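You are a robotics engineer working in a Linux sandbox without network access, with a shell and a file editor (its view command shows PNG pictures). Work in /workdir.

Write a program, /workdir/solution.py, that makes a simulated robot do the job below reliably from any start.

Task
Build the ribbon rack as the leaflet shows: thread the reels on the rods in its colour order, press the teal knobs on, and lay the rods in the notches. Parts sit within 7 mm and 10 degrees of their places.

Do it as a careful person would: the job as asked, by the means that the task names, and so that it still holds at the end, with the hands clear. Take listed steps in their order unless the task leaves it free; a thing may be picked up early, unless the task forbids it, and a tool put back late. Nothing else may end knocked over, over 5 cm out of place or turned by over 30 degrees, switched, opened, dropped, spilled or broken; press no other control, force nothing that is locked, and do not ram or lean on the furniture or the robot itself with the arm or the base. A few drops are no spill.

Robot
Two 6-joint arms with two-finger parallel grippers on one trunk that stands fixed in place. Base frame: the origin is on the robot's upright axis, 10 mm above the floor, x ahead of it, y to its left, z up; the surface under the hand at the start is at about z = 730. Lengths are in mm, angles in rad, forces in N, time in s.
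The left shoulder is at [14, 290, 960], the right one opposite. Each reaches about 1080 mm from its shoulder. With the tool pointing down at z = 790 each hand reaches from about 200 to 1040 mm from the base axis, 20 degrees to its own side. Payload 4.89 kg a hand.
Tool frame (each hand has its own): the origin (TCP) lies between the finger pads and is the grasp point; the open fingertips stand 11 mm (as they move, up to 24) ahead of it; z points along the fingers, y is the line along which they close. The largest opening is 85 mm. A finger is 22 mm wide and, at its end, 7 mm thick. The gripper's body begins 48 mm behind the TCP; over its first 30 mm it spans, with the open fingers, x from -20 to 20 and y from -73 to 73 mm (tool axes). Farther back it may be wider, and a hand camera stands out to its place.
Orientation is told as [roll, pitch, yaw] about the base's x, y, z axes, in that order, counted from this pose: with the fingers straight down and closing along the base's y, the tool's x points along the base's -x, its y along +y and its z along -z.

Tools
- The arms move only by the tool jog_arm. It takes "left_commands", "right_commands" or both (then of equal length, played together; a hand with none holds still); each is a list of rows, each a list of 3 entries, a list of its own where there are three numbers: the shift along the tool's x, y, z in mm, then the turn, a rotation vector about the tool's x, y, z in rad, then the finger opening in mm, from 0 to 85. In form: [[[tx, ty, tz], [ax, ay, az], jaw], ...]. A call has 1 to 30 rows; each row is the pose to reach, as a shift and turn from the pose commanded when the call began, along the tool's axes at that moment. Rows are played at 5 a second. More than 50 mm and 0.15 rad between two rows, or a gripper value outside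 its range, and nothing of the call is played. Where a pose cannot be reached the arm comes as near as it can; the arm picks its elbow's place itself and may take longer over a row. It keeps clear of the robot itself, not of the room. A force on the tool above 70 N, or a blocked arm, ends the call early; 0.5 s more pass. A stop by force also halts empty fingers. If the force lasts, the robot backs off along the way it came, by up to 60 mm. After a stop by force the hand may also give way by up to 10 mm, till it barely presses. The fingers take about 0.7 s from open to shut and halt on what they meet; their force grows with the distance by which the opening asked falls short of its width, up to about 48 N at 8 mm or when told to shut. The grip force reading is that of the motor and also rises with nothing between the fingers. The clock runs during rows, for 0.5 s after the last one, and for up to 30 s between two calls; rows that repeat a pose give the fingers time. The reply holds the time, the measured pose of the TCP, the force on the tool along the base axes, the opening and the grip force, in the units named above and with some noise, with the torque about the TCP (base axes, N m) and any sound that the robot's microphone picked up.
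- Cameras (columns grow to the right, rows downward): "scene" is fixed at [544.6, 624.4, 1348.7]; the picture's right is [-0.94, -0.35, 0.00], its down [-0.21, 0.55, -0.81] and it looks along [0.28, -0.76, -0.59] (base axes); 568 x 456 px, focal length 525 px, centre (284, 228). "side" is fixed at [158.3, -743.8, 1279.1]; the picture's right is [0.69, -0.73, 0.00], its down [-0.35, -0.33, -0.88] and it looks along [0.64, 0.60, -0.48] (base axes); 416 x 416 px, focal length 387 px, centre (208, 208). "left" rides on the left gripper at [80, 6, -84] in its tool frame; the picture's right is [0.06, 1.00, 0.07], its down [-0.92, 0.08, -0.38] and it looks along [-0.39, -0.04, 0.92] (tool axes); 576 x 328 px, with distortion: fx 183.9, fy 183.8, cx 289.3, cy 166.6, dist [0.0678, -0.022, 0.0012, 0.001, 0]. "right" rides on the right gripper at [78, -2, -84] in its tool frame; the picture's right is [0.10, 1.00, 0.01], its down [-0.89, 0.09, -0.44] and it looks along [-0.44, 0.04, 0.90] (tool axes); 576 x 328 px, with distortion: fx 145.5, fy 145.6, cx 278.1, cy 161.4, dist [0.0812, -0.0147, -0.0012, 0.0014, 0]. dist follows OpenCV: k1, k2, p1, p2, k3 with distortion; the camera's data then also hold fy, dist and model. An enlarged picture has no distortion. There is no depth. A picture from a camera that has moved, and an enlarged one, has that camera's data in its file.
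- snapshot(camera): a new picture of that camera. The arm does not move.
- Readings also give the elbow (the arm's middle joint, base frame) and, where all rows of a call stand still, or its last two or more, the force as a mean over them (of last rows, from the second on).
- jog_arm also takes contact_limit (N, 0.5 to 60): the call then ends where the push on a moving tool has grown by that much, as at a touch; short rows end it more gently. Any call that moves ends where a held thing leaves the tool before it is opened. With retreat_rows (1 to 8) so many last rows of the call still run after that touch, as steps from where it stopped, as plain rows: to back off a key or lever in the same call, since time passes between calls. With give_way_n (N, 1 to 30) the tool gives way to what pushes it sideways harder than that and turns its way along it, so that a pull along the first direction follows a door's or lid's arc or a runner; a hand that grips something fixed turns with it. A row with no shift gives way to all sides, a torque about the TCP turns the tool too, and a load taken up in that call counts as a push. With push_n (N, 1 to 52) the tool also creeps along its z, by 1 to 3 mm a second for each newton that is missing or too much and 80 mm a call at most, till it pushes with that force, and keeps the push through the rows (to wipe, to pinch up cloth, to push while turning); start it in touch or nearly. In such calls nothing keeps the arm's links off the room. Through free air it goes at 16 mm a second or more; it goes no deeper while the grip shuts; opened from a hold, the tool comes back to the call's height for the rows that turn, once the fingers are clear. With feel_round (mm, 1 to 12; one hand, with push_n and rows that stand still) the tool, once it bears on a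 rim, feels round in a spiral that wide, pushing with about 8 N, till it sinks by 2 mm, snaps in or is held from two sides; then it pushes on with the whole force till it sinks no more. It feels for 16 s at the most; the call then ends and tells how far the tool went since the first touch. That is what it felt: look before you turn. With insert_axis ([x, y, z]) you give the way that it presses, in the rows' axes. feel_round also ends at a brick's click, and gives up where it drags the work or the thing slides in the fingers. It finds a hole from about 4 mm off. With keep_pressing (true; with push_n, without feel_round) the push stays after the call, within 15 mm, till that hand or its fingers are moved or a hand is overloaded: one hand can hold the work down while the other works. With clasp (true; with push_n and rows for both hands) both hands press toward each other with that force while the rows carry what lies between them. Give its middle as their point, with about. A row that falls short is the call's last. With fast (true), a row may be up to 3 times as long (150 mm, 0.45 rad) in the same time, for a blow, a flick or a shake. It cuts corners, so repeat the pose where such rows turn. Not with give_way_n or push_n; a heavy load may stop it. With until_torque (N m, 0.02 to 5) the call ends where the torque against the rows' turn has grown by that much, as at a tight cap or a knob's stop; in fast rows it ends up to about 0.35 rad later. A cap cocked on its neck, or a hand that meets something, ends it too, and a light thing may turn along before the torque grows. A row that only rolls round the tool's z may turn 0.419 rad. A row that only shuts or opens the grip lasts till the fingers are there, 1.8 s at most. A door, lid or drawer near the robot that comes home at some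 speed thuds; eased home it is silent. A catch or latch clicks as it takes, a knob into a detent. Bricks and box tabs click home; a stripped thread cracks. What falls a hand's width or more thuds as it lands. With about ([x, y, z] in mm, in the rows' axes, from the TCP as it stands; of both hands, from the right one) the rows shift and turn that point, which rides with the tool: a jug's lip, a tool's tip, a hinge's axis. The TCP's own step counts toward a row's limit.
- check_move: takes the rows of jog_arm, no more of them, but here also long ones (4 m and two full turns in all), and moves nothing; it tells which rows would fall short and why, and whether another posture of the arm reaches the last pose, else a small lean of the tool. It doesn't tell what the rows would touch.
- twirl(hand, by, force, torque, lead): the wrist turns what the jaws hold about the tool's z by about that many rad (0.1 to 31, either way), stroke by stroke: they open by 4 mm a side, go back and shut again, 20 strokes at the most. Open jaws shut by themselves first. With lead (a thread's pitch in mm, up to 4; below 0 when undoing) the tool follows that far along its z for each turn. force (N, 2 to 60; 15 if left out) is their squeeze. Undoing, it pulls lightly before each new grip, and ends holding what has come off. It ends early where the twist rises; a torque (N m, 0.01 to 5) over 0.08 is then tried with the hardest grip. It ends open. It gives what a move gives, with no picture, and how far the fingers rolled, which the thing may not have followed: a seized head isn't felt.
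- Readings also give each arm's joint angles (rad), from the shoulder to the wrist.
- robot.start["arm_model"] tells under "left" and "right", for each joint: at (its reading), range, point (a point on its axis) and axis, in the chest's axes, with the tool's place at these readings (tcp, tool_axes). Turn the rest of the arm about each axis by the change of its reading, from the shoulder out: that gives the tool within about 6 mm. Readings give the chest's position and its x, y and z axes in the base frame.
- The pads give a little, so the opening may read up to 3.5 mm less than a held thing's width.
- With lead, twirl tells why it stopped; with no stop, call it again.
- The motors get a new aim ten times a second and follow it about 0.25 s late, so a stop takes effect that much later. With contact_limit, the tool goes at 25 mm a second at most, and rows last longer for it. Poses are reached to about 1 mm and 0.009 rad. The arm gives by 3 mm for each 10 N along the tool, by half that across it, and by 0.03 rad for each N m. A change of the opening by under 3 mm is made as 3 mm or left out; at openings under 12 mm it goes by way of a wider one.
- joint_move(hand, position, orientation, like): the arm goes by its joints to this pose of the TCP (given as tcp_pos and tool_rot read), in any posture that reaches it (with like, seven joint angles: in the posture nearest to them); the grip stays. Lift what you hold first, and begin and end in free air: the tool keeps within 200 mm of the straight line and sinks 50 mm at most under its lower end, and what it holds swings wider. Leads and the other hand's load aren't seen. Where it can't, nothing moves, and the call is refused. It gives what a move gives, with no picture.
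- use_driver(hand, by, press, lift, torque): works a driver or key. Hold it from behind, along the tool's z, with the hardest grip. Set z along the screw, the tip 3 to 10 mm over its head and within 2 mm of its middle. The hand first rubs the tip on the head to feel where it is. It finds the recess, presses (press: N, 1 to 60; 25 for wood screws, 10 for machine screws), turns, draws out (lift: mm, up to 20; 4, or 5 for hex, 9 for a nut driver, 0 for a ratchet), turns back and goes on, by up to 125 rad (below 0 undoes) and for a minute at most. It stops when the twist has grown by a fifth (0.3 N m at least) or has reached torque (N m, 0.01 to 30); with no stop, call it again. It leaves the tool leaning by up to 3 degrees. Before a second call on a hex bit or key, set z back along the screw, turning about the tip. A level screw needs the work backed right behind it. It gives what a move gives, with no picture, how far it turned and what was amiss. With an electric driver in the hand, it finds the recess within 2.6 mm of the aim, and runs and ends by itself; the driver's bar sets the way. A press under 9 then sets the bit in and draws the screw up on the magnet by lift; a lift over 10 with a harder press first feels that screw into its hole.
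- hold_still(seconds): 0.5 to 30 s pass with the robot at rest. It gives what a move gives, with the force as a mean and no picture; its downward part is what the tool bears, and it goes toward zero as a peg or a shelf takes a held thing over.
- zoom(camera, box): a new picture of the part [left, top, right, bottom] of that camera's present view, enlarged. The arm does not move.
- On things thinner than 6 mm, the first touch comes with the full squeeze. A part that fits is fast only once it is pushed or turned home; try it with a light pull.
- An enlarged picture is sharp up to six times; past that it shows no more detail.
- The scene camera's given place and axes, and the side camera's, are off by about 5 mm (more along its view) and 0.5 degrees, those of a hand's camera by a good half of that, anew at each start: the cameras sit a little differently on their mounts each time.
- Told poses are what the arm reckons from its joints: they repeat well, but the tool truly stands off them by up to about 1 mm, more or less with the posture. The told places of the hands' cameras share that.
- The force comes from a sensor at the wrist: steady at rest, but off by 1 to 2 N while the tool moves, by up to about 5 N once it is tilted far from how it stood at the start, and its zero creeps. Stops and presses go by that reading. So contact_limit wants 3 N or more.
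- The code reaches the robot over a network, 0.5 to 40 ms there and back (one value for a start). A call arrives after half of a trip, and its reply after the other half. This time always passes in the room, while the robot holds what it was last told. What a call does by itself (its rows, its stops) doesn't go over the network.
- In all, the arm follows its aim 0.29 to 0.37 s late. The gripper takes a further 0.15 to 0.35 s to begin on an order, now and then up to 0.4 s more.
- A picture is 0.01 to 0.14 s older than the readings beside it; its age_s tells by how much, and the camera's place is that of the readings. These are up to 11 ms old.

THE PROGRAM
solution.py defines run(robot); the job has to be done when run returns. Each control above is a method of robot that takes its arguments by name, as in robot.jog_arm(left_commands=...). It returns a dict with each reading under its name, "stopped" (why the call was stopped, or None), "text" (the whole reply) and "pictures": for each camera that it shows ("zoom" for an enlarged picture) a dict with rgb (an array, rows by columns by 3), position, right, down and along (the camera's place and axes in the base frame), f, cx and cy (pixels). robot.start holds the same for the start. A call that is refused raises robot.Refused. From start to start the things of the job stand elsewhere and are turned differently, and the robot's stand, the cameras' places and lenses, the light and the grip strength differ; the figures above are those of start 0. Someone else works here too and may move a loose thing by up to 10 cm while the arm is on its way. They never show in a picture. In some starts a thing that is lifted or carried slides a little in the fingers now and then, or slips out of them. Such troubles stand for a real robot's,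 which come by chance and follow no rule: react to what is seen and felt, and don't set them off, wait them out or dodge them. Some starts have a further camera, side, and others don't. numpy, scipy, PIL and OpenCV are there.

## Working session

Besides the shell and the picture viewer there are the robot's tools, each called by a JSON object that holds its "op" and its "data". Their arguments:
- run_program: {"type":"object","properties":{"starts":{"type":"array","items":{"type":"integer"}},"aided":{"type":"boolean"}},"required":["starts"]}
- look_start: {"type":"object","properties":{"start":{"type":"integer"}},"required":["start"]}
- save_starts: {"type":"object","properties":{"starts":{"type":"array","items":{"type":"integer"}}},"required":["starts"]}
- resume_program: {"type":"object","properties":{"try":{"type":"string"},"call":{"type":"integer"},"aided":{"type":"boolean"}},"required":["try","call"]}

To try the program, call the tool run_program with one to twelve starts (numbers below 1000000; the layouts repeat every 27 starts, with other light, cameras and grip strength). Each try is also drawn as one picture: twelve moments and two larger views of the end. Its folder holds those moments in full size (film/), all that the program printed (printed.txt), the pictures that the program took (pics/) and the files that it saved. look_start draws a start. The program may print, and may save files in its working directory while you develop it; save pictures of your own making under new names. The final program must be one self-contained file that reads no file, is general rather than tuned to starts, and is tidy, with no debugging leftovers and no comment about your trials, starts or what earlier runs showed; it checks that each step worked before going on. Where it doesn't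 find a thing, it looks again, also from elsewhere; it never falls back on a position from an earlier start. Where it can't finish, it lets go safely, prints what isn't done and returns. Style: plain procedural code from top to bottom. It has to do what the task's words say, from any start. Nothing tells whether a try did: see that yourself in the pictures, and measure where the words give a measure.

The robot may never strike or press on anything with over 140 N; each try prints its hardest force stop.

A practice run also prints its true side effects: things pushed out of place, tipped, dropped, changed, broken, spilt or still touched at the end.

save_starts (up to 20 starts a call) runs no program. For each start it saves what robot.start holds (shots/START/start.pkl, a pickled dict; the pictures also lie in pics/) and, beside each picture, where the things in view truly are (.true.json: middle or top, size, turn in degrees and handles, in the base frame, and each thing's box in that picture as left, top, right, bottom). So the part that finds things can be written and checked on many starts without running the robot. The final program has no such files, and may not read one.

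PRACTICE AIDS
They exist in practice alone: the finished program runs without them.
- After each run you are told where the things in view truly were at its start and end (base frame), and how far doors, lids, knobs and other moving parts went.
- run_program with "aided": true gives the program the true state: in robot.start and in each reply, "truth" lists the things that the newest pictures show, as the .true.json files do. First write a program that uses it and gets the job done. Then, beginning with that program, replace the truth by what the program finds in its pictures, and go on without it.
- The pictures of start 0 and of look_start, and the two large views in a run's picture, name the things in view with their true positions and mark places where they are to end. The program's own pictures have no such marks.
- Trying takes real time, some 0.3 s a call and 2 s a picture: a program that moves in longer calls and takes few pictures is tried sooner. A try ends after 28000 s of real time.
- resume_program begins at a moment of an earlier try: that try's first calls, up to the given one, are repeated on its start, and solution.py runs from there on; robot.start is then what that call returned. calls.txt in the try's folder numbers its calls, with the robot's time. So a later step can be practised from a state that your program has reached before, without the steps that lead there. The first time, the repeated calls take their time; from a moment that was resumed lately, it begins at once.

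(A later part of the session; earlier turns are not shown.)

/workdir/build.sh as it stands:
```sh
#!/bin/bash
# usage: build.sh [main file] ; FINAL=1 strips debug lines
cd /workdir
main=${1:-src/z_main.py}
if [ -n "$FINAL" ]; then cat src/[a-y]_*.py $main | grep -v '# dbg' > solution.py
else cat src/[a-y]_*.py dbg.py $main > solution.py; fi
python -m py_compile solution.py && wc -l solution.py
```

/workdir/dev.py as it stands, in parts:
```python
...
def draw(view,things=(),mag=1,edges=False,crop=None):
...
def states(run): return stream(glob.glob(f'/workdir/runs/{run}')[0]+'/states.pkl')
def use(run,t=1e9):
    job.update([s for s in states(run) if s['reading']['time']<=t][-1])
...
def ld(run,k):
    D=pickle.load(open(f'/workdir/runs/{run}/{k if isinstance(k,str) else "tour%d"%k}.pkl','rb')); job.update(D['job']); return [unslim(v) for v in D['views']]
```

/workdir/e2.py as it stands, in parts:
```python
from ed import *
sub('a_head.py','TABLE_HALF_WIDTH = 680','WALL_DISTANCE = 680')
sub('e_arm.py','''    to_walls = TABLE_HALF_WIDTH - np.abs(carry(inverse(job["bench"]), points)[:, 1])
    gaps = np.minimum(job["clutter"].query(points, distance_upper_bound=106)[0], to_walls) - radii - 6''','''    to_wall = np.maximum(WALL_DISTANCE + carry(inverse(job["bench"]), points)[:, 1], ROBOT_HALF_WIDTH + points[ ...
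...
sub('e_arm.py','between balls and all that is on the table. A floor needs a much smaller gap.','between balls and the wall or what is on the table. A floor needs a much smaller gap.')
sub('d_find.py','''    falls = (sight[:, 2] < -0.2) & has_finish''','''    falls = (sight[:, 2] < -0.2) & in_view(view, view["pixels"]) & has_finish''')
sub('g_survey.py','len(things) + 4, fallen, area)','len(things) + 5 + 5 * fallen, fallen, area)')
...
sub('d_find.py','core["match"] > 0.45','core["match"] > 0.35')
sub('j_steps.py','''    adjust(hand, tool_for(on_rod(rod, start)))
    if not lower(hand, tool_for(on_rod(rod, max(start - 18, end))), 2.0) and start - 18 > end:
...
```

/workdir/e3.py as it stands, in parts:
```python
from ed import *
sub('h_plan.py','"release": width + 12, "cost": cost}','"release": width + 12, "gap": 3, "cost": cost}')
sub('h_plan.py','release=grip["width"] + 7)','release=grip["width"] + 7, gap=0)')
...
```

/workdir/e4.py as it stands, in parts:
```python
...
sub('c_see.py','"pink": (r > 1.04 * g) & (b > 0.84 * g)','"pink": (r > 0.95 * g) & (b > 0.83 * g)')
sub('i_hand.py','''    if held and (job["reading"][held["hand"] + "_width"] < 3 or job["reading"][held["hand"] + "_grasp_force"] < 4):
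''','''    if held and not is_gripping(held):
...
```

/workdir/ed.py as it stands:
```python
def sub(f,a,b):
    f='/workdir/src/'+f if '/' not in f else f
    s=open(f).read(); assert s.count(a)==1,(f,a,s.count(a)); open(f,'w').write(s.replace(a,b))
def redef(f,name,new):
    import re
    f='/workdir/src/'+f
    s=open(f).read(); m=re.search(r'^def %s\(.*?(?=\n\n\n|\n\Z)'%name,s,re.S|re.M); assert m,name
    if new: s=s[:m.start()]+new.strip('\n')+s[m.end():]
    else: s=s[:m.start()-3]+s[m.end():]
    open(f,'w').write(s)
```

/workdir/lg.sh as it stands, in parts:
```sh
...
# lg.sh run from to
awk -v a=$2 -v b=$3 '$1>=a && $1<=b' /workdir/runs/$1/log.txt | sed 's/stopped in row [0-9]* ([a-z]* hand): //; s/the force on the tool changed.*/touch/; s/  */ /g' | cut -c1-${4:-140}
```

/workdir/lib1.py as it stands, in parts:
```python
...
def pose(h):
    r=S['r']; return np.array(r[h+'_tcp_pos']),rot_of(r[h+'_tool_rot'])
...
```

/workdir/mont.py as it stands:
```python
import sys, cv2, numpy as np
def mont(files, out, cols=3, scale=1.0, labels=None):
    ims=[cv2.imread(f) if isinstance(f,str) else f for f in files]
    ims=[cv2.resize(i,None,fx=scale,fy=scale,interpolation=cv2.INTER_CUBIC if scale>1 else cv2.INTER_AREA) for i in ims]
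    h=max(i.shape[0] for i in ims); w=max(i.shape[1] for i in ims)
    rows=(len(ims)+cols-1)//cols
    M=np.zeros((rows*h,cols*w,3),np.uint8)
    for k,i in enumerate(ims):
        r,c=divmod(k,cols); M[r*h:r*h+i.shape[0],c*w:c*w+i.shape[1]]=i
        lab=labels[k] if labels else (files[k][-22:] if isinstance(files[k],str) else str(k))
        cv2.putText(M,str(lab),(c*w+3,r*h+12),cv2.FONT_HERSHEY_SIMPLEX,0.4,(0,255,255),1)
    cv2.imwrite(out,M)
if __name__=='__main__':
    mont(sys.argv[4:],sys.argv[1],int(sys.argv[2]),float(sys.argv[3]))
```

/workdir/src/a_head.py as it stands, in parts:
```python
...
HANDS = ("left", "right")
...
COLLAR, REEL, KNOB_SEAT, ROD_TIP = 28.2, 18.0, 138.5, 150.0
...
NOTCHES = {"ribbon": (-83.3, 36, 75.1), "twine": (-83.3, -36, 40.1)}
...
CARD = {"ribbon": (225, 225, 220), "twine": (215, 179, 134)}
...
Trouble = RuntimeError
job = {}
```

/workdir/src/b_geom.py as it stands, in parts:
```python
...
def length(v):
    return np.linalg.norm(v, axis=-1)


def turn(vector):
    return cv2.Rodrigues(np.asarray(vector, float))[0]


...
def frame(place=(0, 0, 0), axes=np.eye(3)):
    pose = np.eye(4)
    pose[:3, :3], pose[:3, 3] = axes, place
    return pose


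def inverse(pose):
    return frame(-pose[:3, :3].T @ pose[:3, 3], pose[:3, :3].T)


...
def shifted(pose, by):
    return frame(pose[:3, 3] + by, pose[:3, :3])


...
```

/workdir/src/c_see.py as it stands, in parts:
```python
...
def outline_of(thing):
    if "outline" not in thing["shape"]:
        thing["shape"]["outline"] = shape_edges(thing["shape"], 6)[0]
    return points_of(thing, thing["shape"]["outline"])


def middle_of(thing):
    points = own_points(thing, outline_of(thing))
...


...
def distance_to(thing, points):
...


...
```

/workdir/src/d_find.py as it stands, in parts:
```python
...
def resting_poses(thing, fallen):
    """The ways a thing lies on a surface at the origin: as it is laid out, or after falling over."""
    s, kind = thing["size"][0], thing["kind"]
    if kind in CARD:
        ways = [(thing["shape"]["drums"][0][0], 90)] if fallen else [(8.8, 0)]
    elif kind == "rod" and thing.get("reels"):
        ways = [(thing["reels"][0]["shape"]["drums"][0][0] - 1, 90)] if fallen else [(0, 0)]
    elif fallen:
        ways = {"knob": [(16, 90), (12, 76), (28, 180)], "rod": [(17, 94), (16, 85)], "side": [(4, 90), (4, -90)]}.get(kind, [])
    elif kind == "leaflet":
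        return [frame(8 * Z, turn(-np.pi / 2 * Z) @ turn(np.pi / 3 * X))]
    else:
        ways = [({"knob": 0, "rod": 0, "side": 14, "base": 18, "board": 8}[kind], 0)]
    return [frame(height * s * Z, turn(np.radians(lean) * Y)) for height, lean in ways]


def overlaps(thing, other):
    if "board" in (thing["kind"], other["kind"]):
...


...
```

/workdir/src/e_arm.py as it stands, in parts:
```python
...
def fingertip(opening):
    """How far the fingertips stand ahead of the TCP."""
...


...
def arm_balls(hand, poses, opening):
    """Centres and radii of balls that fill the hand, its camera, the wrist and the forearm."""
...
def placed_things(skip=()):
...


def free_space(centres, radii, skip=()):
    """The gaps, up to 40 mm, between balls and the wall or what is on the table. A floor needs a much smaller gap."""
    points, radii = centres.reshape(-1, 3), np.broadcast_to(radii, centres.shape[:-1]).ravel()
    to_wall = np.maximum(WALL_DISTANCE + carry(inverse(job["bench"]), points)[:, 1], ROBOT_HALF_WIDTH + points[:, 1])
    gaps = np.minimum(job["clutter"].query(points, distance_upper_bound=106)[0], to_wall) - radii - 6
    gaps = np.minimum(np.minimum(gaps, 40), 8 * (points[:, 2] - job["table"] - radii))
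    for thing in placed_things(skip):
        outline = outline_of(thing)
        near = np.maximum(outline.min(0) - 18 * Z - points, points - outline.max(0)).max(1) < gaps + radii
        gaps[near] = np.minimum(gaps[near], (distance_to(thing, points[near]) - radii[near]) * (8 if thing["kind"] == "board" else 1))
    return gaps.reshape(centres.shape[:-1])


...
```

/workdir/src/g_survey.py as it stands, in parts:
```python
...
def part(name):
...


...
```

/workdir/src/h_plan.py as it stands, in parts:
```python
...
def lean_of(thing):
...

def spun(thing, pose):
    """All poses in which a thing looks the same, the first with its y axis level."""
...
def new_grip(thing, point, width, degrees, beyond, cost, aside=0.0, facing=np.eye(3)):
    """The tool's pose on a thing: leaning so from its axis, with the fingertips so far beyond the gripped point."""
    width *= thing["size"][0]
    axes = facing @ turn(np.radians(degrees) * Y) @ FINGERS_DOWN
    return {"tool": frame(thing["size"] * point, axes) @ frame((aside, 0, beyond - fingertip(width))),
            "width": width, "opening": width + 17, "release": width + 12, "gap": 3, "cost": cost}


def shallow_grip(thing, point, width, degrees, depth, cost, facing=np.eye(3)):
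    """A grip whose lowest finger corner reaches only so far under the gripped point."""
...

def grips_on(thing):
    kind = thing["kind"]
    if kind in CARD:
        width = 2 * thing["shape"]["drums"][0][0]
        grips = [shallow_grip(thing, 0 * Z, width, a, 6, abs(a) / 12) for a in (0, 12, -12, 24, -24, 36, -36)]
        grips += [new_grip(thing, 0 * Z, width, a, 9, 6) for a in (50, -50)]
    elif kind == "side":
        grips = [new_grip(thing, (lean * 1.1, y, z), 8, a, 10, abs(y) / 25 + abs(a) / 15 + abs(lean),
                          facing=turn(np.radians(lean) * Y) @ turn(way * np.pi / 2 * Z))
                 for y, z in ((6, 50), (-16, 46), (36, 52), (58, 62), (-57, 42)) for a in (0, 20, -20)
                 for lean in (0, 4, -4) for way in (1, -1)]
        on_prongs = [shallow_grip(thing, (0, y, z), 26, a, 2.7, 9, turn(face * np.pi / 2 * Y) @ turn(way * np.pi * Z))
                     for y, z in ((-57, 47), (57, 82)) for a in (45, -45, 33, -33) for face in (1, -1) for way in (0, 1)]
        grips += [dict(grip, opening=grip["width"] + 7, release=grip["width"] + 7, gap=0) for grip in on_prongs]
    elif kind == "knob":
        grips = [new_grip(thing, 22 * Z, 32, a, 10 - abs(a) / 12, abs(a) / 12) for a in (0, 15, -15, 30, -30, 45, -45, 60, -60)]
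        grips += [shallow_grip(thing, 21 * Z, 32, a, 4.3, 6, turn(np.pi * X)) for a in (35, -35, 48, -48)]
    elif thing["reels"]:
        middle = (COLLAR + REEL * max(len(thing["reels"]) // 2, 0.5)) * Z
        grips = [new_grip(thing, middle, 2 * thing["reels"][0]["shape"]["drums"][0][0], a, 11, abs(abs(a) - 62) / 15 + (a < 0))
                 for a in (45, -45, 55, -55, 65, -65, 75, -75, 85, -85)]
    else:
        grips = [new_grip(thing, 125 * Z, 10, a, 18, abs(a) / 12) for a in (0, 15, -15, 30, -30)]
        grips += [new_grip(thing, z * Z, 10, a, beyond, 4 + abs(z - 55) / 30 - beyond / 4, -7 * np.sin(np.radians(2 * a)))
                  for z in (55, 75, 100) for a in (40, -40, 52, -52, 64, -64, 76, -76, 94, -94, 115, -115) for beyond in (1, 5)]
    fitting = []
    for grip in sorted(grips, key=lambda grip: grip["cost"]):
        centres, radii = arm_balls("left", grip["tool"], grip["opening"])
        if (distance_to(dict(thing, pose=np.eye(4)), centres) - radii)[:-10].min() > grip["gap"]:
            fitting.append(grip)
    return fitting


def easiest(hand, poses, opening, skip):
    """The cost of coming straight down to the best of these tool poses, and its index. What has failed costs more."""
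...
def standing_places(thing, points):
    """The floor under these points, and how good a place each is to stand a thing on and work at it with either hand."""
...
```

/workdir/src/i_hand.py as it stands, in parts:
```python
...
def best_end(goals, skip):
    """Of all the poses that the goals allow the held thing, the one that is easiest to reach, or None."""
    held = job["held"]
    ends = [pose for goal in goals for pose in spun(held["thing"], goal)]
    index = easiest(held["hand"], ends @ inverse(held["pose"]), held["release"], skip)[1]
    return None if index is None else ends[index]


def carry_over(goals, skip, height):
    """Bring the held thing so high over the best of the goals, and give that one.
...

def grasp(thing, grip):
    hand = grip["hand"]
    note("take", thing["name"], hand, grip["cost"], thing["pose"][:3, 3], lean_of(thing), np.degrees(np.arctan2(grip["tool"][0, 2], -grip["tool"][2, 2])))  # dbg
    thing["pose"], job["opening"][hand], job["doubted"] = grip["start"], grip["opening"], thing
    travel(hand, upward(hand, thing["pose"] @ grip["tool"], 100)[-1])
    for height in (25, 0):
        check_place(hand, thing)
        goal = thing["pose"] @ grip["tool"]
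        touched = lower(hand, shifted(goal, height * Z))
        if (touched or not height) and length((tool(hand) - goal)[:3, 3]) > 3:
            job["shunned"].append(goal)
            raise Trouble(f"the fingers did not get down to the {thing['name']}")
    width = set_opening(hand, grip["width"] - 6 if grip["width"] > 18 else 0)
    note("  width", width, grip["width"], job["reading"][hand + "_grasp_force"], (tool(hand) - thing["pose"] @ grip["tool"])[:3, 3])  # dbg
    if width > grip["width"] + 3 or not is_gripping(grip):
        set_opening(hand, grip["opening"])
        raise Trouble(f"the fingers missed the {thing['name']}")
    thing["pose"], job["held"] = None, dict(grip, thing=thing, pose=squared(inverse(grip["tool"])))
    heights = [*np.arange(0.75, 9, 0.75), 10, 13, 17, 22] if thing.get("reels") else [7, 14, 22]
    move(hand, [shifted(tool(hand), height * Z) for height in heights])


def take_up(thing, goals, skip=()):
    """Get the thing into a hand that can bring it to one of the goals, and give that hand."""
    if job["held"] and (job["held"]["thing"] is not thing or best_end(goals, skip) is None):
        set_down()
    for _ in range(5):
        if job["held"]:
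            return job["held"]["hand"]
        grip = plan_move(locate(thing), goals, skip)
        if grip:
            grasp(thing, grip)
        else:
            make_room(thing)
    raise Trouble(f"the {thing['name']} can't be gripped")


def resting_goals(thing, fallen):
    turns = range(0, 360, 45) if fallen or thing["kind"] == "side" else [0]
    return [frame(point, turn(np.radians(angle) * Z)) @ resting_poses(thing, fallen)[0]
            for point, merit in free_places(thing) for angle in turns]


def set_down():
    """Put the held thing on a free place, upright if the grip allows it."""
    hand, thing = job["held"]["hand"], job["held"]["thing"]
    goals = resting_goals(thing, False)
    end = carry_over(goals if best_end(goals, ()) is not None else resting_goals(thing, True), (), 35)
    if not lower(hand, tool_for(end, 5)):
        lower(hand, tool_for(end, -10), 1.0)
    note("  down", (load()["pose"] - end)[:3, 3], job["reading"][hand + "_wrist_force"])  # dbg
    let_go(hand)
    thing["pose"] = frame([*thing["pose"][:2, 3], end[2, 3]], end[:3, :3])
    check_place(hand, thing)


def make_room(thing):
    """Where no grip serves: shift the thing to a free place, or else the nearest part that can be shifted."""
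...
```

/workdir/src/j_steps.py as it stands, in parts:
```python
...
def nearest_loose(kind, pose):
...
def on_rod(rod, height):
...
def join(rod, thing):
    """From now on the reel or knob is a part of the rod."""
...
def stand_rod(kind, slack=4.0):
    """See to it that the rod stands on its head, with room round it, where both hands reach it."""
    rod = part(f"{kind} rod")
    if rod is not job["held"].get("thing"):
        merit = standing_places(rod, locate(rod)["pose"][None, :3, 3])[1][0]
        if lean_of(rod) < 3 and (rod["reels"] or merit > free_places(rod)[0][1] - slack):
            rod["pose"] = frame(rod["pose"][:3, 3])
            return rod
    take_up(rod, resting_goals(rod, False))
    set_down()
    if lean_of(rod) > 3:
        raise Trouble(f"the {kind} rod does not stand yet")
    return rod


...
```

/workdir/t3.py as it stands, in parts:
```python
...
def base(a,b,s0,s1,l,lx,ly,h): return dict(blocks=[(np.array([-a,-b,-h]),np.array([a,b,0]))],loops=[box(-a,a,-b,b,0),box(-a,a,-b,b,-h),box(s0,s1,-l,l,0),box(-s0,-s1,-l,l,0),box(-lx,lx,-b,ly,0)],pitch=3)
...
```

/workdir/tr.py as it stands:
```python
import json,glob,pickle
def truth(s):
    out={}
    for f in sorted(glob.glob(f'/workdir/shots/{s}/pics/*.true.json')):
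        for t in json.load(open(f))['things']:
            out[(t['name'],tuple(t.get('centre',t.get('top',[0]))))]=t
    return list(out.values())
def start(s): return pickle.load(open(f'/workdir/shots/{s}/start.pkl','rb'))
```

```bash
cd /workdir; for s in 25 42; do echo == $s; grep -n -E "take|TROUBLE|STEP|stock|heard|left the" runs/024_start$s/log.txt | sed 's/  */ /g' | cut -c1-150 | sed -n 3,34p; done; ls runs/024_start25 runs/024_start25/film runs/024_start42
```

```text
== 25
7: 38.5 STEP ready_rod ('ribbon',) 0 call 106
8: 38.5 take ribbon rod right 0.35 [ 826.97 -397.36 739.77] 0.14 0.0
16: 93.8 STEP ready_rod ('twine',) 0 call 120
17: 93.8 take twine rod left 1.91 [922.55 139.48 740. ] 0.12 -15.0
26: 127.4 STEP seat_side ((-65, 0, 0),) 0 call 136
27: 127.4 take second side right 0.89 [ 877.88 -342.21 754.3 ] 0.26 0.0
37: 163.0 STEP seat_side ((65, 0, 0),) 0 call 157
38: 163.0 take first side left 0.95 [893.76 245.53 754.83] 0.31 0.0
42: 188.3 stop stopped in row 5 (left hand): the held thing left the tool; the commanded pose is now the 
43: 189.7 TROUBLE the first side slipped out of the fingers
44: 189.7 STEP seat_side ((65, 0, 0),) 1 call 168
45: 211.4 stock [('first side', (0.81, [729.0, -44.0, 754.0], 90))]
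46: 211.4 take ribbon rod left 0.12 [680.66 88.9 731.09] 0.01 0.0
54: 243.1 take ribbon rod left 0.12 [686.95 88.07 732.13] 0.0 0.0
62: 264.6 take ribbon rod left 0.12 [687.36 87. 732.13] 0.0 0.0
70: 285.9 take ribbon rod left 0.12 [688.26 88.01 732.14] 0.0 0.0
78: 307.4 take ribbon rod left 0.12 [688.44 88. 732.14] 0.0 0.0
86: 329.4 TROUBLE the first side can't be gripped
87: 329.4 STEP seat_side ((65, 0, 0),) 2 call 258
88: 346.4 stock []
89: 346.4 take ribbon rod left 0.12 [686.54 87.46 732.91] 0.13 0.0
97: 371.8 take ribbon rod left 0.12 [687.13 87.96 732.13] 0.0 0.0
105: 393.5 take ribbon rod left 0.12 [688.16 87.43 732.14] 0.0 0.0
113: 414.7 take ribbon rod left 0.12 [688.03 87.01 732.14] 0.0 0.0
121: 436.3 take ribbon rod left 0.12 [687.59 87.83 732.14] 0.0 0.0
129: 457.7 TROUBLE the first side can't be gripped
130: 457.7 STEP seat_side ((65, 0, 0),) 3 call 346
131: 474.5 stock []
132: 474.5 take ribbon rod left 0.12 [688.13 87.65 732.48] 0.09 0.0
140: 499.2 take ribbon rod left 0.12 [686.98 87.55 732.13] 0.0 0.0
148: 520.6 take ribbon rod left 0.12 [688.24 88.06 732.14] 0.0 0.0
156: 541.9 take ribbon rod left 0.12 [687.88 87.44 732.14] 0.0 0.0
== 42
7: 39.8 STEP ready_rod ('ribbon',) 0 call 106
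8: 39.8 take ribbon rod right 0.43 [ 672.18 -402.17 746.5 ] 0.24 0.0
16: 95.2 STEP ready_rod ('twine',) 0 call 120
17: 95.2 STEP seat_side ((-65, 0, 0),) 0 call 120
18: 95.2 take second side right 0.82 [ 853.92 -311.59 760.66] 0.04 0.0
22: 111.4 ! heard: thud
23: 111.4 stop stopped in row 15 (right hand): the held thing left the tool; the commanded pose is now th
24: 112.9 TROUBLE the second side slipped out of the fingers
25: 112.9 STEP seat_side ((-65, 0, 0),) 1 call 129
26: 127.8 stock [('second side', (0.84, [862.0, -104.0, 750.0], 61)), ('twine rod', None), ('blue twine reel', (0.92, [825.0, -224.0, 756.0], 1))]
27: 127.8 take blue twine reel right 0.14 [ 824.72 -223.79 755.82] 0.65 0.0
35: 161.3 take red twine reel right 0.18 [ 768.81 -263.64 756.07] 0.95 0.0
43: 186.7 take pink twine reel left 0.46 [802.26 91.99 754.61] 20.87 0.0
51: 214.9 take pink twine reel left 0.36 [728.3 63.81 747.95] 0.33 0.0
59: 237.2 take pink twine reel left 0.36 [727.91 64.3 747.95] 0.41 0.0
67: 259.1 TROUBLE the second side can't be gripped
68: 259.1 STEP seat_side ((-65, 0, 0),) 2 call 218
69: 275.1 stock [('twine rod', None)]
70: 275.1 take pink twine reel left 0.36 [727.51 64.33 748.68] 0.55 0.0
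78: 303.9 take pink twine reel left 0.36 [727.5 64.22 747.98] 0.42 0.0
86: 326.1 take pink twine reel left 0.36 [727.78 64.17 747.97] 0.34 0.0
94: 348.0 take pink twine reel left 0.36 [728.07 64.41 747.96] 0.3 0.0
102: 370.7 take pink twine reel left 0.36 [728.19 64.52 747.97] 0.38 0.0
110: 392.3 TROUBLE the second side can't be gripped
111: 392.3 STEP seat_side ((-65, 0, 0),) 3 call 306
112: 408.2 stock [('twine rod', None)]
113: 408.2 take pink twine reel left 0.36 [727.15 64.24 747.58] 0.6 0.0
121: 437.8 take pink twine reel left 0.36 [728.25 63.66 747.95] 0.38 0.0
129: 459.9 take pink twine reel left 0.36 [728.28 64.61 747.96] 0.39 0.0
137: 482.6 take pink twine reel left 0.36 [727.61 64.1 747.96] 0.26 0.0
145: 505.0 take pink twine reel left 0.36 [728.56 64.4 747.99] 0.39 0.0
153: 526.9 TROUBLE the second side can't be gripped
runs/024_start25:
around211.pkl
around346.pkl
around474.pkl
around601.pkl
calls.txt
film
film.png
log.txt
looks.pkl
pics
printed.txt
solution.py
states.pkl
tour1.pkl

runs/024_start25/film:
00_0s.png
01_23s.png
02_78s.png
03_109s.png
04_143s.png
05_187s.png
06_232s.png
07_289s.png
08_360s.png
09_470s.png
10_582s.png
11_715s.png

runs/024_start42:
around127.pkl
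around275.pkl
around408.pkl
around542.pkl
calls.txt
film
film.png
log.txt
looks.pkl
pics
printed.txt
solution.py
states.pkl
tour1.pkl
```

```bash
cd /workdir && cat > t31.py <<'EOF'
from dev import *
ims=[]
for run,k,name in (('024_start25','around211','first side'),('024_start42','around127','second side')):
    V=ld(run,k); use(run,float(k[6:])+100); t=part(name)
    if t['pose'] is None or t['pose'][2,3]>800:
        use(run); t=part(name)
    print(t['pose'])
    for v in V[:3]: ims.append(draw(v,[t],1,crop=(middle_of(t),440)))
mont(ims,'v/a.png',3)
EOF
python t31.py
```

```text
[[ -0.    -0.08   1.   728.87]
 [  0.    -1.    -0.08 -43.91]
 [  1.     0.     0.   754.22]
 [  0.     0.     0.     1.  ]]
[[  -0.49   -0.05    0.87  862.4 ]
 [   0.02   -1.     -0.05 -103.02]
 [   0.87   -0.      0.49  751.35]
 [   0.      0.      0.      1.  ]]
```

View /workdir/v/a.png

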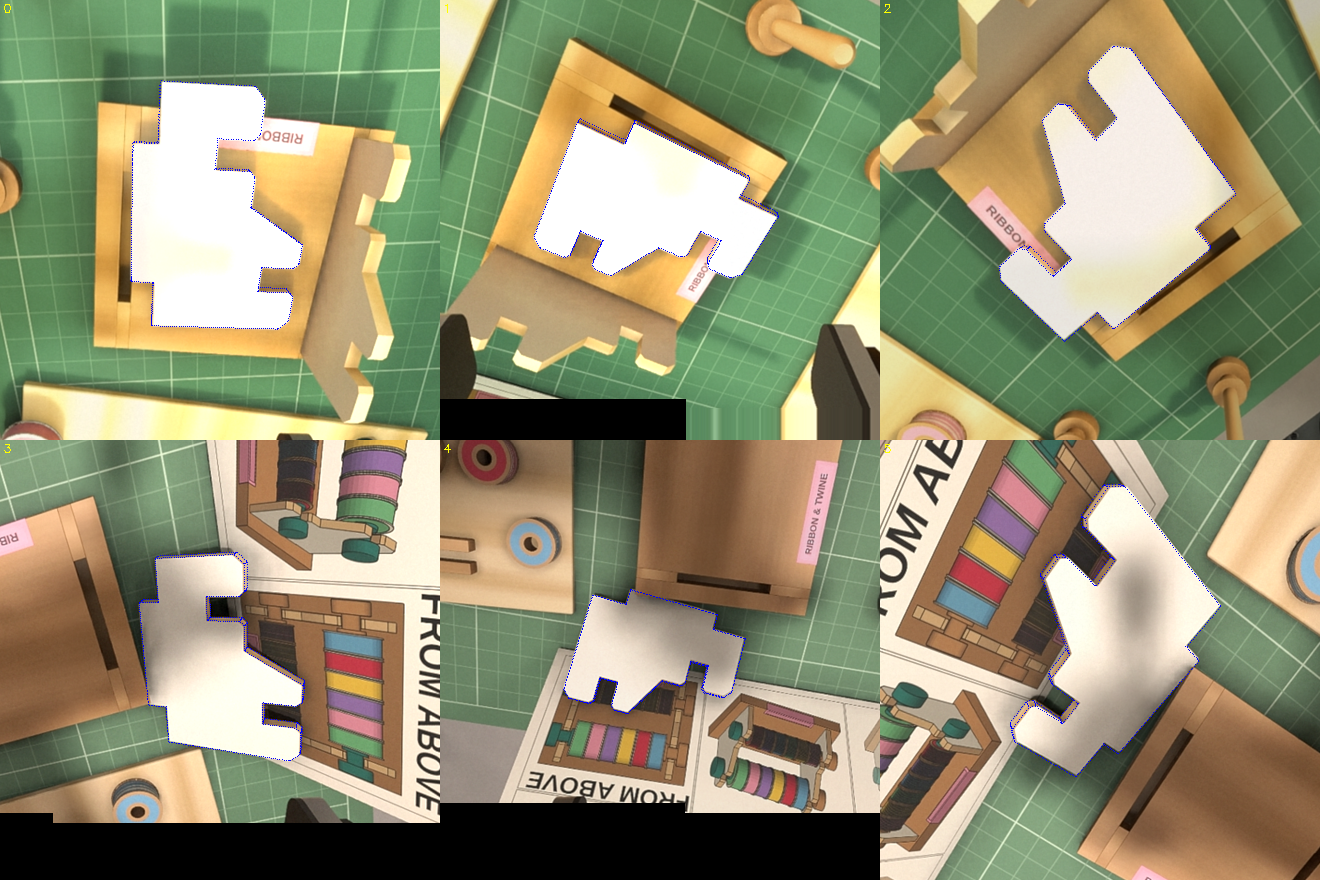

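```bash
cd /workdir && grep -H "slipped out" runs/0{10,11,12,13,19,24}_*/log.txt | sed 's/runs\///; s/\/log.txt//; s/TROUBLE the//; s/ slipped.*//; s/  */ /g'; echo; grep -H "not where" runs/0{10,11,12,13,19,24}_*/log.txt | sed 's/runs\///; s/\/log.txt//; s/TROUBLE the//; s/ is not.*//; s/  */ /g' | awk '{k=$1; $2=""; if (!s[$0]++) print}' | paste - - - ; ls -d runs/0{10,11,12,13,19,24}_* | wc -l
```

```text
011_start17: 255.2 yellow ribbon reel
012_start11: 344.5 pink ribbon reel
012_start9: 84.8 ribbon rod
013_start12: 582.7 purple twine reel
019_start24: 493.4 purple twine reel
019_start25: 602.0 pink ribbon reel
019_start8: 146.7 first side
019_start8: 307.1 yellow ribbon reel
024_start25: 189.7 first side
024_start42: 112.9 second side
024_start49: 493.9 blue twine reel

010_start0:  red ribbon reel	010_start0:  ribbon rod	010_start0:  twine rod
011_start13:  ribbon rod	011_start17:  red ribbon reel	011_start3:  purple twine reel
012_start1:  green ribbon reel	012_start11:  blue ribbon reel	012_start12:  blue ribbon reel
012_start12:  ribbon rod	012_start13:  purple twine reel	012_start13:  twine rod
012_start17:  second knob	012_start4:  blue ribbon reel	012_start8:  blue ribbon reel
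012_start8:  ribbon rod	013_start12:  blue ribbon reel	013_start12:  red ribbon reel
013_start12:  pink twine reel	013_start12:  second knob	013_start14:  red ribbon reel
013_start15:  twine rod	013_start18:  blue ribbon reel	013_start18:  pink ribbon reel
013_start20:  blue ribbon reel	013_start20:  twine rod	013_start6:  green ribbon reel
013_start6:  blue twine reel	019_start15:  twine rod	019_start16:  red ribbon reel
019_start25:  second side	019_start26:  blue ribbon reel	019_start6:  green ribbon reel
019_start6:  blue twine reel	019_start6:  purple twine reel	024_start15:  yellow twine reel
024_start49:  pink ribbon reel		
43
```

```bash
cd /workdir && cp -r src src_024 && cat > e5.py <<'EOF'
from ed import *
redef('h_plan.py','grips_on','''
def grips_on(thing):
    """The ways to hold a thing, the preferred first. Each comes a second time with the fingers only just open."""
    kind = thing["kind"]
    if kind in CARD:
        width = 2 * thing["shape"]["drums"][0][0]
        grips = [shallow_grip(thing, 0 * Z, width, a, 6, abs(a) / 12) for a in (0, 12, -12, 24, -24, 36, -36)]
        grips += [new_grip(thing, 0 * Z, width, a, 9, abs(a) / 8) for a in (50, -50, 65, -65, 82, -82)]
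    elif kind == "side":
        grips = [new_grip(thing, (lean * 1.1, y, z), 8, a, 10, abs(y) / 25 + abs(a) / 15 + abs(lean),
                          facing=turn(np.radians(lean) * Y) @ turn(way * np.pi / 2 * Z))
                 for y, z in ((6, 50), (-16, 46), (36, 52), (58, 62), (-57, 42)) for a in (0, 20, -20)
                 for lean in (0, 4, -4) for way in (1, -1)]
        grips += [shallow_grip(thing, (0, y, z), width, a, 2.7, 9, turn(face * np.pi / 2 * Y) @ turn(np.radians(spin + way) * Z))
                  for y, z, width, spin, leans in SIDE_EDGE_GRIPS for a in leans for face in (1, -1) for way in (0, 180)]
    elif kind == "knob":
        grips = [new_grip(thing, 22 * Z, 32, a, max(10 - abs(a) / 12, 5), abs(a) / 12) for a in range(-105, 106, 15)]
        grips += [shallow_grip(thing, 21 * Z, 32, a, 4.3, 6, turn(np.pi * X)) for a in (0, 18, -18, 35, -35, 48, -48)]
    elif thing["reels"]:
        width = 2 * thing["reels"][0]["shape"]["drums"][0][0]
        grips = [new_grip(thing, (COLLAR + 3 * REEL) * Z, width, a, 11, abs(abs(a) - 62) / 15 + (a < 0))
                 for a in (45, -45, 55, -55, 65, -65, 75, -75, 85, -85, 105, -105) if thing["knob"]]
    else:
        grips = [new_grip(thing, 125 * Z, 10, a, 18, abs(a) / 12) for a in (0, 15, -15, 30, -30)]
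        grips += [new_grip(thing, z * Z, 10, a, beyond, 4 + abs(z - 55) / 30 - beyond / 4, -7 * np.sin(np.radians(2 * a)))
                  for z in (55, 75, 100) for a in (40, -40, 52, -52, 64, -64, 76, -76, 94, -94, 115, -115) for beyond in (1, 5)]
    fitting = []
    for grip, (wider, cost, gap) in itertools.product(grips, ((17, 0, 3), (7, 12, 0))):
        opening = min(grip["width"] + wider, 85)
        centres, radii = arm_balls("left", grip["tool"], opening)
        if (distance_to(dict(thing, pose=np.eye(4)), centres) - radii)[:-10].min() > gap:
            fitting.append(dict(grip, opening=opening, release=min(opening, grip["width"] + 12), cost=grip["cost"] + cost))
    return sorted(fitting, key=lambda grip: grip["cost"])
''')
sub('h_plan.py','''    return {"tool": frame(thing["size"] * point, axes) @ frame((aside, 0, beyond - fingertip(width))),
            "width": width, "opening": width + 17, "release": width + 12, "gap": 3, "cost": cost}
''','''    return {"tool": frame(thing["size"] * point, axes) @ frame((aside, 0, beyond - fingertip(width))), "width": width, "cost": cost}
''')
sub('a_head.py','''SLOTS = ''','''# Where a side can be taken by its edges: y, z, width, the heading of the fingers and their leans in degrees.
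SIDE_EDGE_GRIPS = [(-22, 21.15, 70.3, 90, (0, 20, -20)), (-56, 28.15, 56.3, 90, (0, 20, -20)),
                   (-57, 47, 26, 0, (45, -45, 33, -33, 15, -15, 0)), (57, 82, 26, 0, (45, -45, 33, -33, 15, -15, 0))]
SLOTS = ''')
redef('h_plan.py','plan_move','''
def plan_move(thing, goals, skip=(), ignore=(), enough=0.0):
    """The hand and the tool's pose on the thing with which it is best taken to one of the goals, or None."""
    best, starts = {"cost": np.inf}, spun(thing, thing["pose"])
    ends = [pose for goal in goals for pose in spun(thing, goal)]
    if 40 < lean_of(thing) < 140:
        starts = starts[::12] + [pose @ frame(axes=turn(np.pi * X)) for pose in starts[::12] if thing["kind"] in CARD]
    for grip, hand in itertools.product(grips_on(thing), HANDS):
        if not ends or best["cost"] < max(grip["cost"] + 0.7, enough):
            break
        taking, index = easiest(hand, starts @ grip["tool"], grip["opening"], [thing["name"], *ignore])
        if grip["cost"] + taking < best["cost"]:
            cost = grip["cost"] + taking + easiest(hand, ends @ grip["tool"], grip["release"], [thing["name"], *skip])[0]
            if cost < best["cost"]:
                best = dict(grip, hand=hand, cost=cost, start=starts[index], thing=thing, goals=goals)
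    return best if "hand" in best else None
''')
redef('h_plan.py','free_places','''
def free_places(thing, count=3, slack=1.0):
    """The best places to stand a thing on, well apart, each with its merit."""
    points, merit = standing_places(thing, np.array(list(itertools.product(range(440, 860, 8), range(-360, 361, 8), [0.0]))))
    places, least = [], merit.max() - slack
    while len(places) < count and merit.max() > least:
        places.append((points[merit.argmax()], merit.max()))
        merit = np.where(length(points - places[-1][0]) > 70, merit, -np.inf)
    if not places:
        raise Trouble(f"there is no free place for the {thing['name']}")
    return places


def resting_goals(thing, fallen, *choice):
    """Poses in which the thing rests on a free place, clear of all else."""
    rests = resting_poses(thing, fallen)[:2 if thing["kind"] in ("side", "knob") else 1]
    turns = range(0, 360, 45) if fallen or thing["kind"] == "side" else [0]
    goals = [frame(point, turn(np.radians(angle) * Z)) @ shifted(rest, middle_of(dict(thing, pose=rest)) * [-fallen, -fallen, 0])
             for point, _ in free_places(thing, *choice) for rest in rests for angle in (turns if rest[2, 2] > -0.9 else [0])]
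    return [goal for goal in goals if free_space(outline_of(dict(thing, pose=goal)) + 3 * Z, 0, [thing["name"]]).min() > 4]


def plan_room(thing, goals, skip):
    """Where no grip serves: a move that lays the thing so that one does, or else shifts a part that is in the way."""
    upright = resting_goals(thing, False, 6, 6)
    grip = plan_move(thing, upright)
    if grip:
        return grip
    halts = [pose for pose in resting_goals(thing, True, 6, 6) if lean_of(thing) > 10
             and plan_move(dict(thing, pose=pose), goals + upright, skip, enough=1e3)]
    grip = plan_move(thing, halts)
    loose = [other for other in placed_things([thing["name"]]) if other["kind"] not in ("base", "board", "leaflet")
             and "seat" not in other and grips_on(other)]
    loose.sort(key=lambda other: distance_to(thing, outline_of(other)).min() - np.ptp(outline_of(other)[:, 2]) / 2)
    for count in range(1, 5):
        if not grip and plan_move(thing, goals + upright + halts, skip, [other["name"] for other in loose[:count]]):
            for other in loose[:count][::-1]:
                away = [goal for goal in resting_goals(other, False, 6, 6) if length((goal - other["pose"])[:2, 3]) > 90]
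                grip = grip or plan_move(other, away)
    if not grip:
        raise Trouble(f"the {thing['name']} is out of the hands' reach")
    return grip
''')
redef('i_hand.py','resting_goals','')
redef('i_hand.py','make_room','')
sub('d_find.py','"knob": [(16, 90), (12, 76), (28, 180)]','"knob": [(16, 90), (28, 180), (12, 76)]')
sub('i_hand.py','''        if grip:
            grasp(thing, grip)
        else:
            make_room(thing)
''','''        grasp(grip or plan_room(thing, goals, skip))
        if not grip:
            set_down(job["held"]["goals"])
''')
sub('i_hand.py','''def grasp(thing, grip):
    hand = grip["hand"]
''','''def grasp(grip):
    hand, thing = grip["hand"], grip["thing"]
''')
sub('i_hand.py','dict(grip, thing=thing, pose=squared','dict(grip, pose=squared')
sub('i_hand.py','''def set_down():
    """Put the held thing on a free place, upright if the grip allows it."""
    hand, thing = job["held"]["hand"], job["held"]["thing"]
    goals = resting_goals(thing, False)
    end = carry_over(goals if best_end(goals, ()) is not None else resting_goals(thing, True), (), 35)
''','''def set_down(goals=()):
    """Put the held thing on one of these places, or else on any free one, upright if the grip allows it."""
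    hand, thing = job["held"]["hand"], job["held"]["thing"]
    for fallen in (False, True):
        if best_end(goals, ()) is None:
            goals = resting_goals(thing, fallen, 6, 6)
    end = carry_over(goals, (), 35)
''')
sub('i_hand.py','''    index = easiest(held["hand"], ends @ inverse(held["pose"]), held["release"], skip)[1]
''','''    index = easiest(held["hand"], ends @ inverse(held["pose"]), held["release"], skip)[1] if ends else None
''')
sub('j_steps.py','''    take_up(rod, resting_goals(rod, False))
    set_down()
''','''    goals = resting_goals(rod, False)
    take_up(rod, goals)
    set_down(goals)
''')
sub('e_arm.py','''        gaps[near] = np.minimum(gaps[near], (distance_to(thing, points[near]) - radii[near]) * (8 if thing["kind"] == "board" else 1))
''','''        floor = (thing["kind"] == "board") | ((thing["kind"] == "base") & (points[near, 2] > thing["pose"][2, 3] + radii[near]))
        gaps[near] = np.minimum(gaps[near], (distance_to(thing, points[near]) - radii[near]) * np.where(floor, 8, 1))
''')
EOF
python e5.py && ./build.sh
cat > t32.py <<'EOF'
from dev import *
for run,name,slot in (('024_start25','first side',1),('024_start42','second side',0)):
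    use(run,340); t=part(name); base=part('base'); goals=[base['pose']@frame(base['size']*SLOTS[slot])]
    t0=time.time(); g=plan_move(t,goals); print(run,len(grips_on(t)),g and g['cost'],time.time()-t0)
    t0=time.time(); g=plan_room(t,goals,()); print(g['thing']['name'],g['hand'],g['cost'],g['width'],g['opening'],len(g['goals']),g['goals'][0][2,2],time.time()-t0)
EOF
python t32.py; nproc
```

```text
1715 solution.py
024_start25 164 None 0.7092652320861816
first side right 9.726007557681514 56.41375305292629 73.4137530529263 16 6.123233995736766e-17 8.87199592590332
024_start42 156 None 0.5217182636260986
second side left 43.822796151112136 25.472981221074473 32.47298122107448 6 6.123233995736766e-17 5.642604112625122
2
```

```bash
cd /workdir && cat > mc.py <<'EOF'
from dev import *
from scipy.optimize import minimize
import copy
def note(*a): pass
def drop(t,xy,rng):
    rests=resting_poses(t,True)+(resting_poses(t,False) if t['kind'] in CARD else [])
    R0=turn(rng.uniform(0,7)*Z)@rests[rng.integers(len(rests))][:3,:3]
    P=outline_of(dict(t,pose=np.eye(4))); c=P.mean(0); P=P-c
    others=[o for o in placed_things([t['name']]) if distance_to(o,np.array([[*xy,job['table']+15]]))[0]<130]
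    def gaps(x):
        Q=P@(turn(x[3:]/40)@R0).T+x[:3]
        return np.min([Q[:,2]-job['table']]+[distance_to(o,Q) for o in others],axis=0)
    x=np.array([*xy,job['table']+120,0,0,0.])
    while gaps(x).min()>0.5: x[2]-=max(gaps(x).min(),.5)
    for it in range(12):
        x0=x.copy(); x=minimize(lambda x:x[2]+(np.minimum(gaps(x),0)**2).sum()*2+0.03*((x-x0)[[0,1,5]]**2).sum()+0.01*((x-x0)**2).sum(),x,method='L-BFGS-B',options=dict(maxiter=12)).x
        if length(x-x0)<.2: break
    R=turn(x[3:]/40)@R0; pose=frame(x[:3]-R@c,R)
    if t['kind'] in CARD and pose[2,2]<0: pose=pose@frame(axes=turn(np.pi*X))
    return pose
def case(seed,kind):
    rng=np.random.default_rng(seed); runs=sorted(glob.glob('runs/019_*')+glob.glob('runs/013_start1[2489]')+glob.glob('runs/013_start2[013]')+glob.glob('runs/024_*'))
    while True:
        run=runs[rng.integers(len(runs))].split('/')[1]
        left={'side':rng.integers(18,20),'rod':rng.integers(20,22),'reel':rng.integers(5,17),'knob':rng.integers(3,5),'rodL':rng.integers(1,3)}[kind]
        S=[s for s in states(run) if s['left']==left]
        if S: break
    job.update(S[0]); skip=(); base=part('base')
    if kind=='side':
        goals=[base['pose']@frame(base['size']*SLOTS[19-left])]; t=nearest_loose('side',goals[0])
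    elif kind=='rod': t=part(['ribbon','twine'][21-left]+' rod'); goals=resting_goals(t,False)
    elif kind=='reel':
        rod=part(['ribbon','twine'][int(left<11)]+' rod'); t=part(rod['order'][len(rod['reels'])]); skip=[rod['name']]
        if not rod['reels']: rod['pose']=resting_goals(rod,False)[0]
        goals=[on_rod(rod,max(95,COLLAR+REEL*(len(rod['reels'])+.5)+2))]
    elif kind=='knob':
        rod=part(['ribbon','twine'][4-left]+' rod'); t=nearest_loose('knob',rod['pose']); skip=[rod['name']]; goals=[on_rod(rod,KNOB_SEAT+2)]
    else:
        k=['ribbon','twine'][2-left]; t=part(k+' rod'); goals=[base['pose']@frame(base['size']*NOTCHES[k],turn(np.pi/2*Y))]
    if t['pose'] is None: return None
    k=rng.uniform(); xy=((1-k)*t['pose']+k*goals[0])[:2,3]+rng.normal(0,55,2)
    t['pose']=drop(t,xy,rng)
    if middle_of(t)[2]-job['table']>62 or any(overlaps(o,t) for o in placed_things([t['name']])): return None
    return run,t,goals,skip
def chain(t,goals,skip):
    out=[]
    for _ in range(4):
        g=plan_move(t,goals,skip); done=bool(g)
        try: g=g or plan_room(t,goals,skip)
        except Trouble as e: return out+['FAIL '+str(e)[-20:]]
        o=g['thing']; out.append(f"{'self' if o is t else o['kind']}:{g['cost']:.0f}")
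        if done: return out
        o['pose']=None; job['held']=dict(g,pose=inverse(g['tool'])); o['pose']=best_end(g['goals'],()); job['held']={}; out[-1]+=f">{lean_of(o):.0f}"
    return out+['FAIL loop']
if __name__=='__main__':
    for kind in sys.argv[3:]:
        n=0
        for seed in range(int(sys.argv[1]),int(sys.argv[2])):
            c=case(seed,kind)
            if c:
                run,t,goals,skip=c; d=f"{kind} {seed} {middle_of(t).round()} l{lean_of(t):.0f}"; t0=time.time(); r=chain(t,goals,skip); n+=1
                if len(r)>1 or 'FAIL' in r[0] or float(r[0][5:])>28: print(d,' '.join(r),f"{time.time()-t0:.0f}s",flush=True)
        print(kind,n,'cases')
EOF
export OMP_NUM_THREADS=1 OPENBLAS_NUM_THREADS=1; (timeout 570 python mc.py 0 45 side > v/mc1.txt 2>&1 &) ; timeout 570 python mc.py 0 40 reel knob rod rodL > v/mc2.txt 2>&1; sleep 5; cat v/mc1.txt v/mc2.txt
```

```text
side 0 [ 845. -314.  761.] l85 self:22>0 self:1 1s
side 1 [771.   7. 762.] l90 self:22>0 self:1 1s
side 3 [760.  60. 750.] l89 self:10>90 self:28 9s
side 6 [711. 150. 760.] l99 self:23>0 self:1 1s
side 7 [777. 142. 753.] l90 self:19>90 self:43>0 self:1 4s
side 8 [595. -23. 764.] l72 self:22>0 self:1 2s
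side 10 [791. 227. 759.] l96 self:38 0s
side 12 [ 802. -452.  741.] l90 self:10>90 self:23>0 self:1 9s
side 15 [838. 221. 770.] l83 self:30 1s
side 16 [ 965. -274.  749.] l104 self:27>90 self:25>0 self:1 3s
side 17 [ 735. -221.  759.] l77 self:22>0 self:1 1s
side 18 [768.  92. 752.] l93 self:34>0 self:1 1s
side 19 [ 750. -506.  746.] l100 self:9>90 self:23>0 self:1 9s
side 20 [659. 224. 765.] l97 self:10>90 self:26 9s
side 21 [ 806. -165.  765.] l82 self:22>90 self:23 7s
side 22 [ 925. -235.  755.] l92 FAIL  of the hands' reach 5s
side 24 [664. 128. 756.] l90 self:42 1s
side 28 [915. 229. 763.] l90 FAIL  of the hands' reach 3s
side 30 [741.  63. 767.] l90 self:22>0 self:1 1s
side 32 [ 670. -125.  758.] l99 self:25>90 self:29 9s
side 34 [807. 199. 755.] l90 self:10>90 self:25 4s
side 35 [795.  25. 797.] l105 self:29>0 self:1 1s
side 37 [ 830. -122.  752.] l92 self:11>90 self:25 3s
side 40 [ 816. -379.  751.] l95 self:23>0 self:1 1s
side 41 [714. 120. 765.] l74 self:41 1s
side 42 [ 707. -105.  761.] l80 self:33 1s
side 45 cases
reel 1 [665. 197. 772.] l90 rod:0>0 self:40 5s
reel 24 [608. -33. 776.] l90 FAIL  of the hands' reach 4s
reel 35 [ 726. -143.  773.] l90 self:31 0s
reel 36 [706. -72. 758.] l90 FAIL  of the hands' reach 4s
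reel 37 [ 634. -112.  760.] l90 self:32 0s
reel 39 cases
knob 0 [650.  61. 750.] l77 FAIL  of the hands' reach 6s
knob 1 [513. 416. 761.] l180 self:7>90 self:8 7s
knob 2 [745. 135. 763.] l77 self:9>90 self:4 6s
knob 3 [860. 280. 765.] l180 self:7>90 self:9 5s
knob 4 [655. 158. 762.] l180 self:8>90 self:5 6s
knob 6 [ 748. -146.  757.] l180 self:8>90 self:7 4s
knob 7 [811. 127. 759.] l160 self:7>90 self:5 6s
knob 8 [477. -80. 754.] l180 self:7>90 self:18 6s
knob 10 [843. 193. 762.] l180 self:7>90 self:5 6s
knob 11 [764. 176. 763.] l163 self:7>90 self:7 6s
knob 12 [ 695. -510.  754.] l180 self:7>90 self:5 5s
knob 15 [ 855. -172.  755.] l180 self:7>90 self:5 6s
knob 20 [ 704. -294.  761.] l180 self:7>90 self:4 7s
knob 24 [ 679. -288.  764.] l165 self:7>90 self:5 6s
knob 25 [ 581. -302.  770.] l180 self:7>90 self:8 5s
knob 26 [612. -42. 755.] l77 self:11>90 self:5 5s
knob 28 [883. 364. 757.] l77 self:10>90 self:7 5s
knob 29 [ 779. -128.  755.] l77 FAIL  of the hands' reach 6s
knob 32 [ 733. -198.  767.] l151 self:7>90 self:4 7s
knob 33 [658.  23. 750.] l180 FAIL  of the hands' reach 6s
knob 34 [ 791. -103.  758.] l180 self:7>90 self:4 5s
knob 35 [715. 170. 760.] l77 self:39>90 self:4 5s
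knob 36 [753. 281. 765.] l159 self:7>90 self:7 6s
knob 40 cases
rod 1 [685. 195. 758.] l95 self:54 1s
rod 2 [974. 184. 742.] l95 FAIL  of the hands' reach 5s
rod 11 [810. 221. 777.] l113 self:31 0s
rod 15 [762. 304. 758.] l93 self:10>94 self:4 6s
rod 25 [693. 187. 767.] l94 self:5>94 self:4 7s
rod 31 cases
rodL 0 [766. -47. 764.] l95 FAIL  of the hands' reach 2s
rodL 5 [719. -24. 761.] l97 self:47 0s
rodL 9 [ 641. -128.  763.] l90 FAIL  of the hands' reach 2s
rodL 12 [ 567. -142.  752.] l90 FAIL  of the hands' reach 3s
rodL 13 [682.  45. 765.] l90 FAIL  of the hands' reach 2s
rodL 22 [ 733. -130.  760.] l90 FAIL  of the hands' reach 2s
rodL 35 [886.  57. 769.] l90 FAIL  of the hands' reach 2s
rodL 35 cases
```

```bash
cd /workdir && sed -i '/^DROPS = /,$d' dbg.py && cat > t33.py <<'EOF'
from mc import *
for kind,seeds in dict(side=[22,28],reel=[24,36],knob=[0,29,33],rod=[2],rodL=[0,9,12,13,22,35]).items():
    for s in seeds:
        run,t,goals,skip=case(s,kind); P=outline_of(t)
        near=sorted((round(float(distance_to(o,P).min())),o['name']+str(len(o.get('reels',[])) or '')) for o in placed_things([t['name']]))[:3]
        print(kind,s,t['pose'][:3,2].round(1),near,'clutter',round(job['clutter'].query(P)[0].min()))
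EOF
python t33.py
```

```text
side 22 [ 1.  -0.1 -0. ] [(0, 'first board'), (0, 'leaflet'), (34, 'second knob')] clutter 240
side 28 [ 1.  -0.1  0. ] [(0, 'first board'), (0, 'yellow ribbon reel'), (13, 'first knob')] clutter 155
reel 24 [-1.   0.2  0. ] [(0, 'base'), (11, 'first side'), (67, 'second side')] clutter 481
reel 36 [-0.8 -0.6  0. ] [(0, 'base'), (12, 'first side'), (58, 'blue twine reel')] clutter 377
knob 0 [0.9 0.3 0.2] [(27, 'ribbon rod6'), (29, 'base'), (36, 'first side')] clutter 509
knob 29 [-0.9  0.3  0.2] [(0, 'base'), (28, 'second side'), (64, 'first side')] clutter 444
knob 33 [-0. -0. -1.] [(4, 'base'), (11, 'first side'), (53, 'first board')] clutter 40
rod 2 [ 0.1  1.  -0.1] [(0, 'leaflet'), (9, 'first board'), (66, 'first side')] clutter 177
rodL 0 [ 0.9  0.5 -0.1] [(0, 'base'), (0, 'second board'), (2, 'twine rod6')] clutter 373
rodL 9 [ 1.  -0.3 -0. ] [(0, 'first board'), (7, 'base'), (22, 'first side')] clutter 346
rodL 12 [-0.1 -1.   0. ] [(0, 'base'), (15, 'first side'), (42, 'ribbon rod6')] clutter 495
rodL 13 [ 0.7  0.7 -0. ] [(0, 'first board'), (2, 'twine rod6'), (3, 'base')] clutter 399
rodL 22 [ 0.9 -0.3 -0. ] [(0, 'base'), (5, 'first side'), (25, 'second side')] clutter 423
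rodL 35 [-0.1 -1.  -0. ] [(0, 'leaflet'), (3, 'base'), (17, 'first side')] clutter 275
```

```bash
cd /workdir && cat > e6.py <<'EOF'
from ed import *
sub('h_plan.py','''    elif thing["reels"]:
        width = 2''','''    elif thing["knob"]:
        width = 2''')
sub('h_plan.py',''' 105, -105) if thing["knob"]]
''',''' 105, -105)]
    elif thing["reels"]:
        grips = [new_grip(thing, 140 * Z, 10, 0, min(25, 138 - COLLAR - REEL * len(thing["reels"])), 3)]
''')
EOF
python e6.py && ./build.sh && python - <<'EOF'
from mc import *
for kind,s in (('knob',0),('rodL',12)):
    run,t,goals,skip=case(s,kind); print(chain(t,goals,skip))
EOF
```

```text
1705 solution.py
['rod:15>0', 'self:8']
["FAIL  of the hands' reach"]
```

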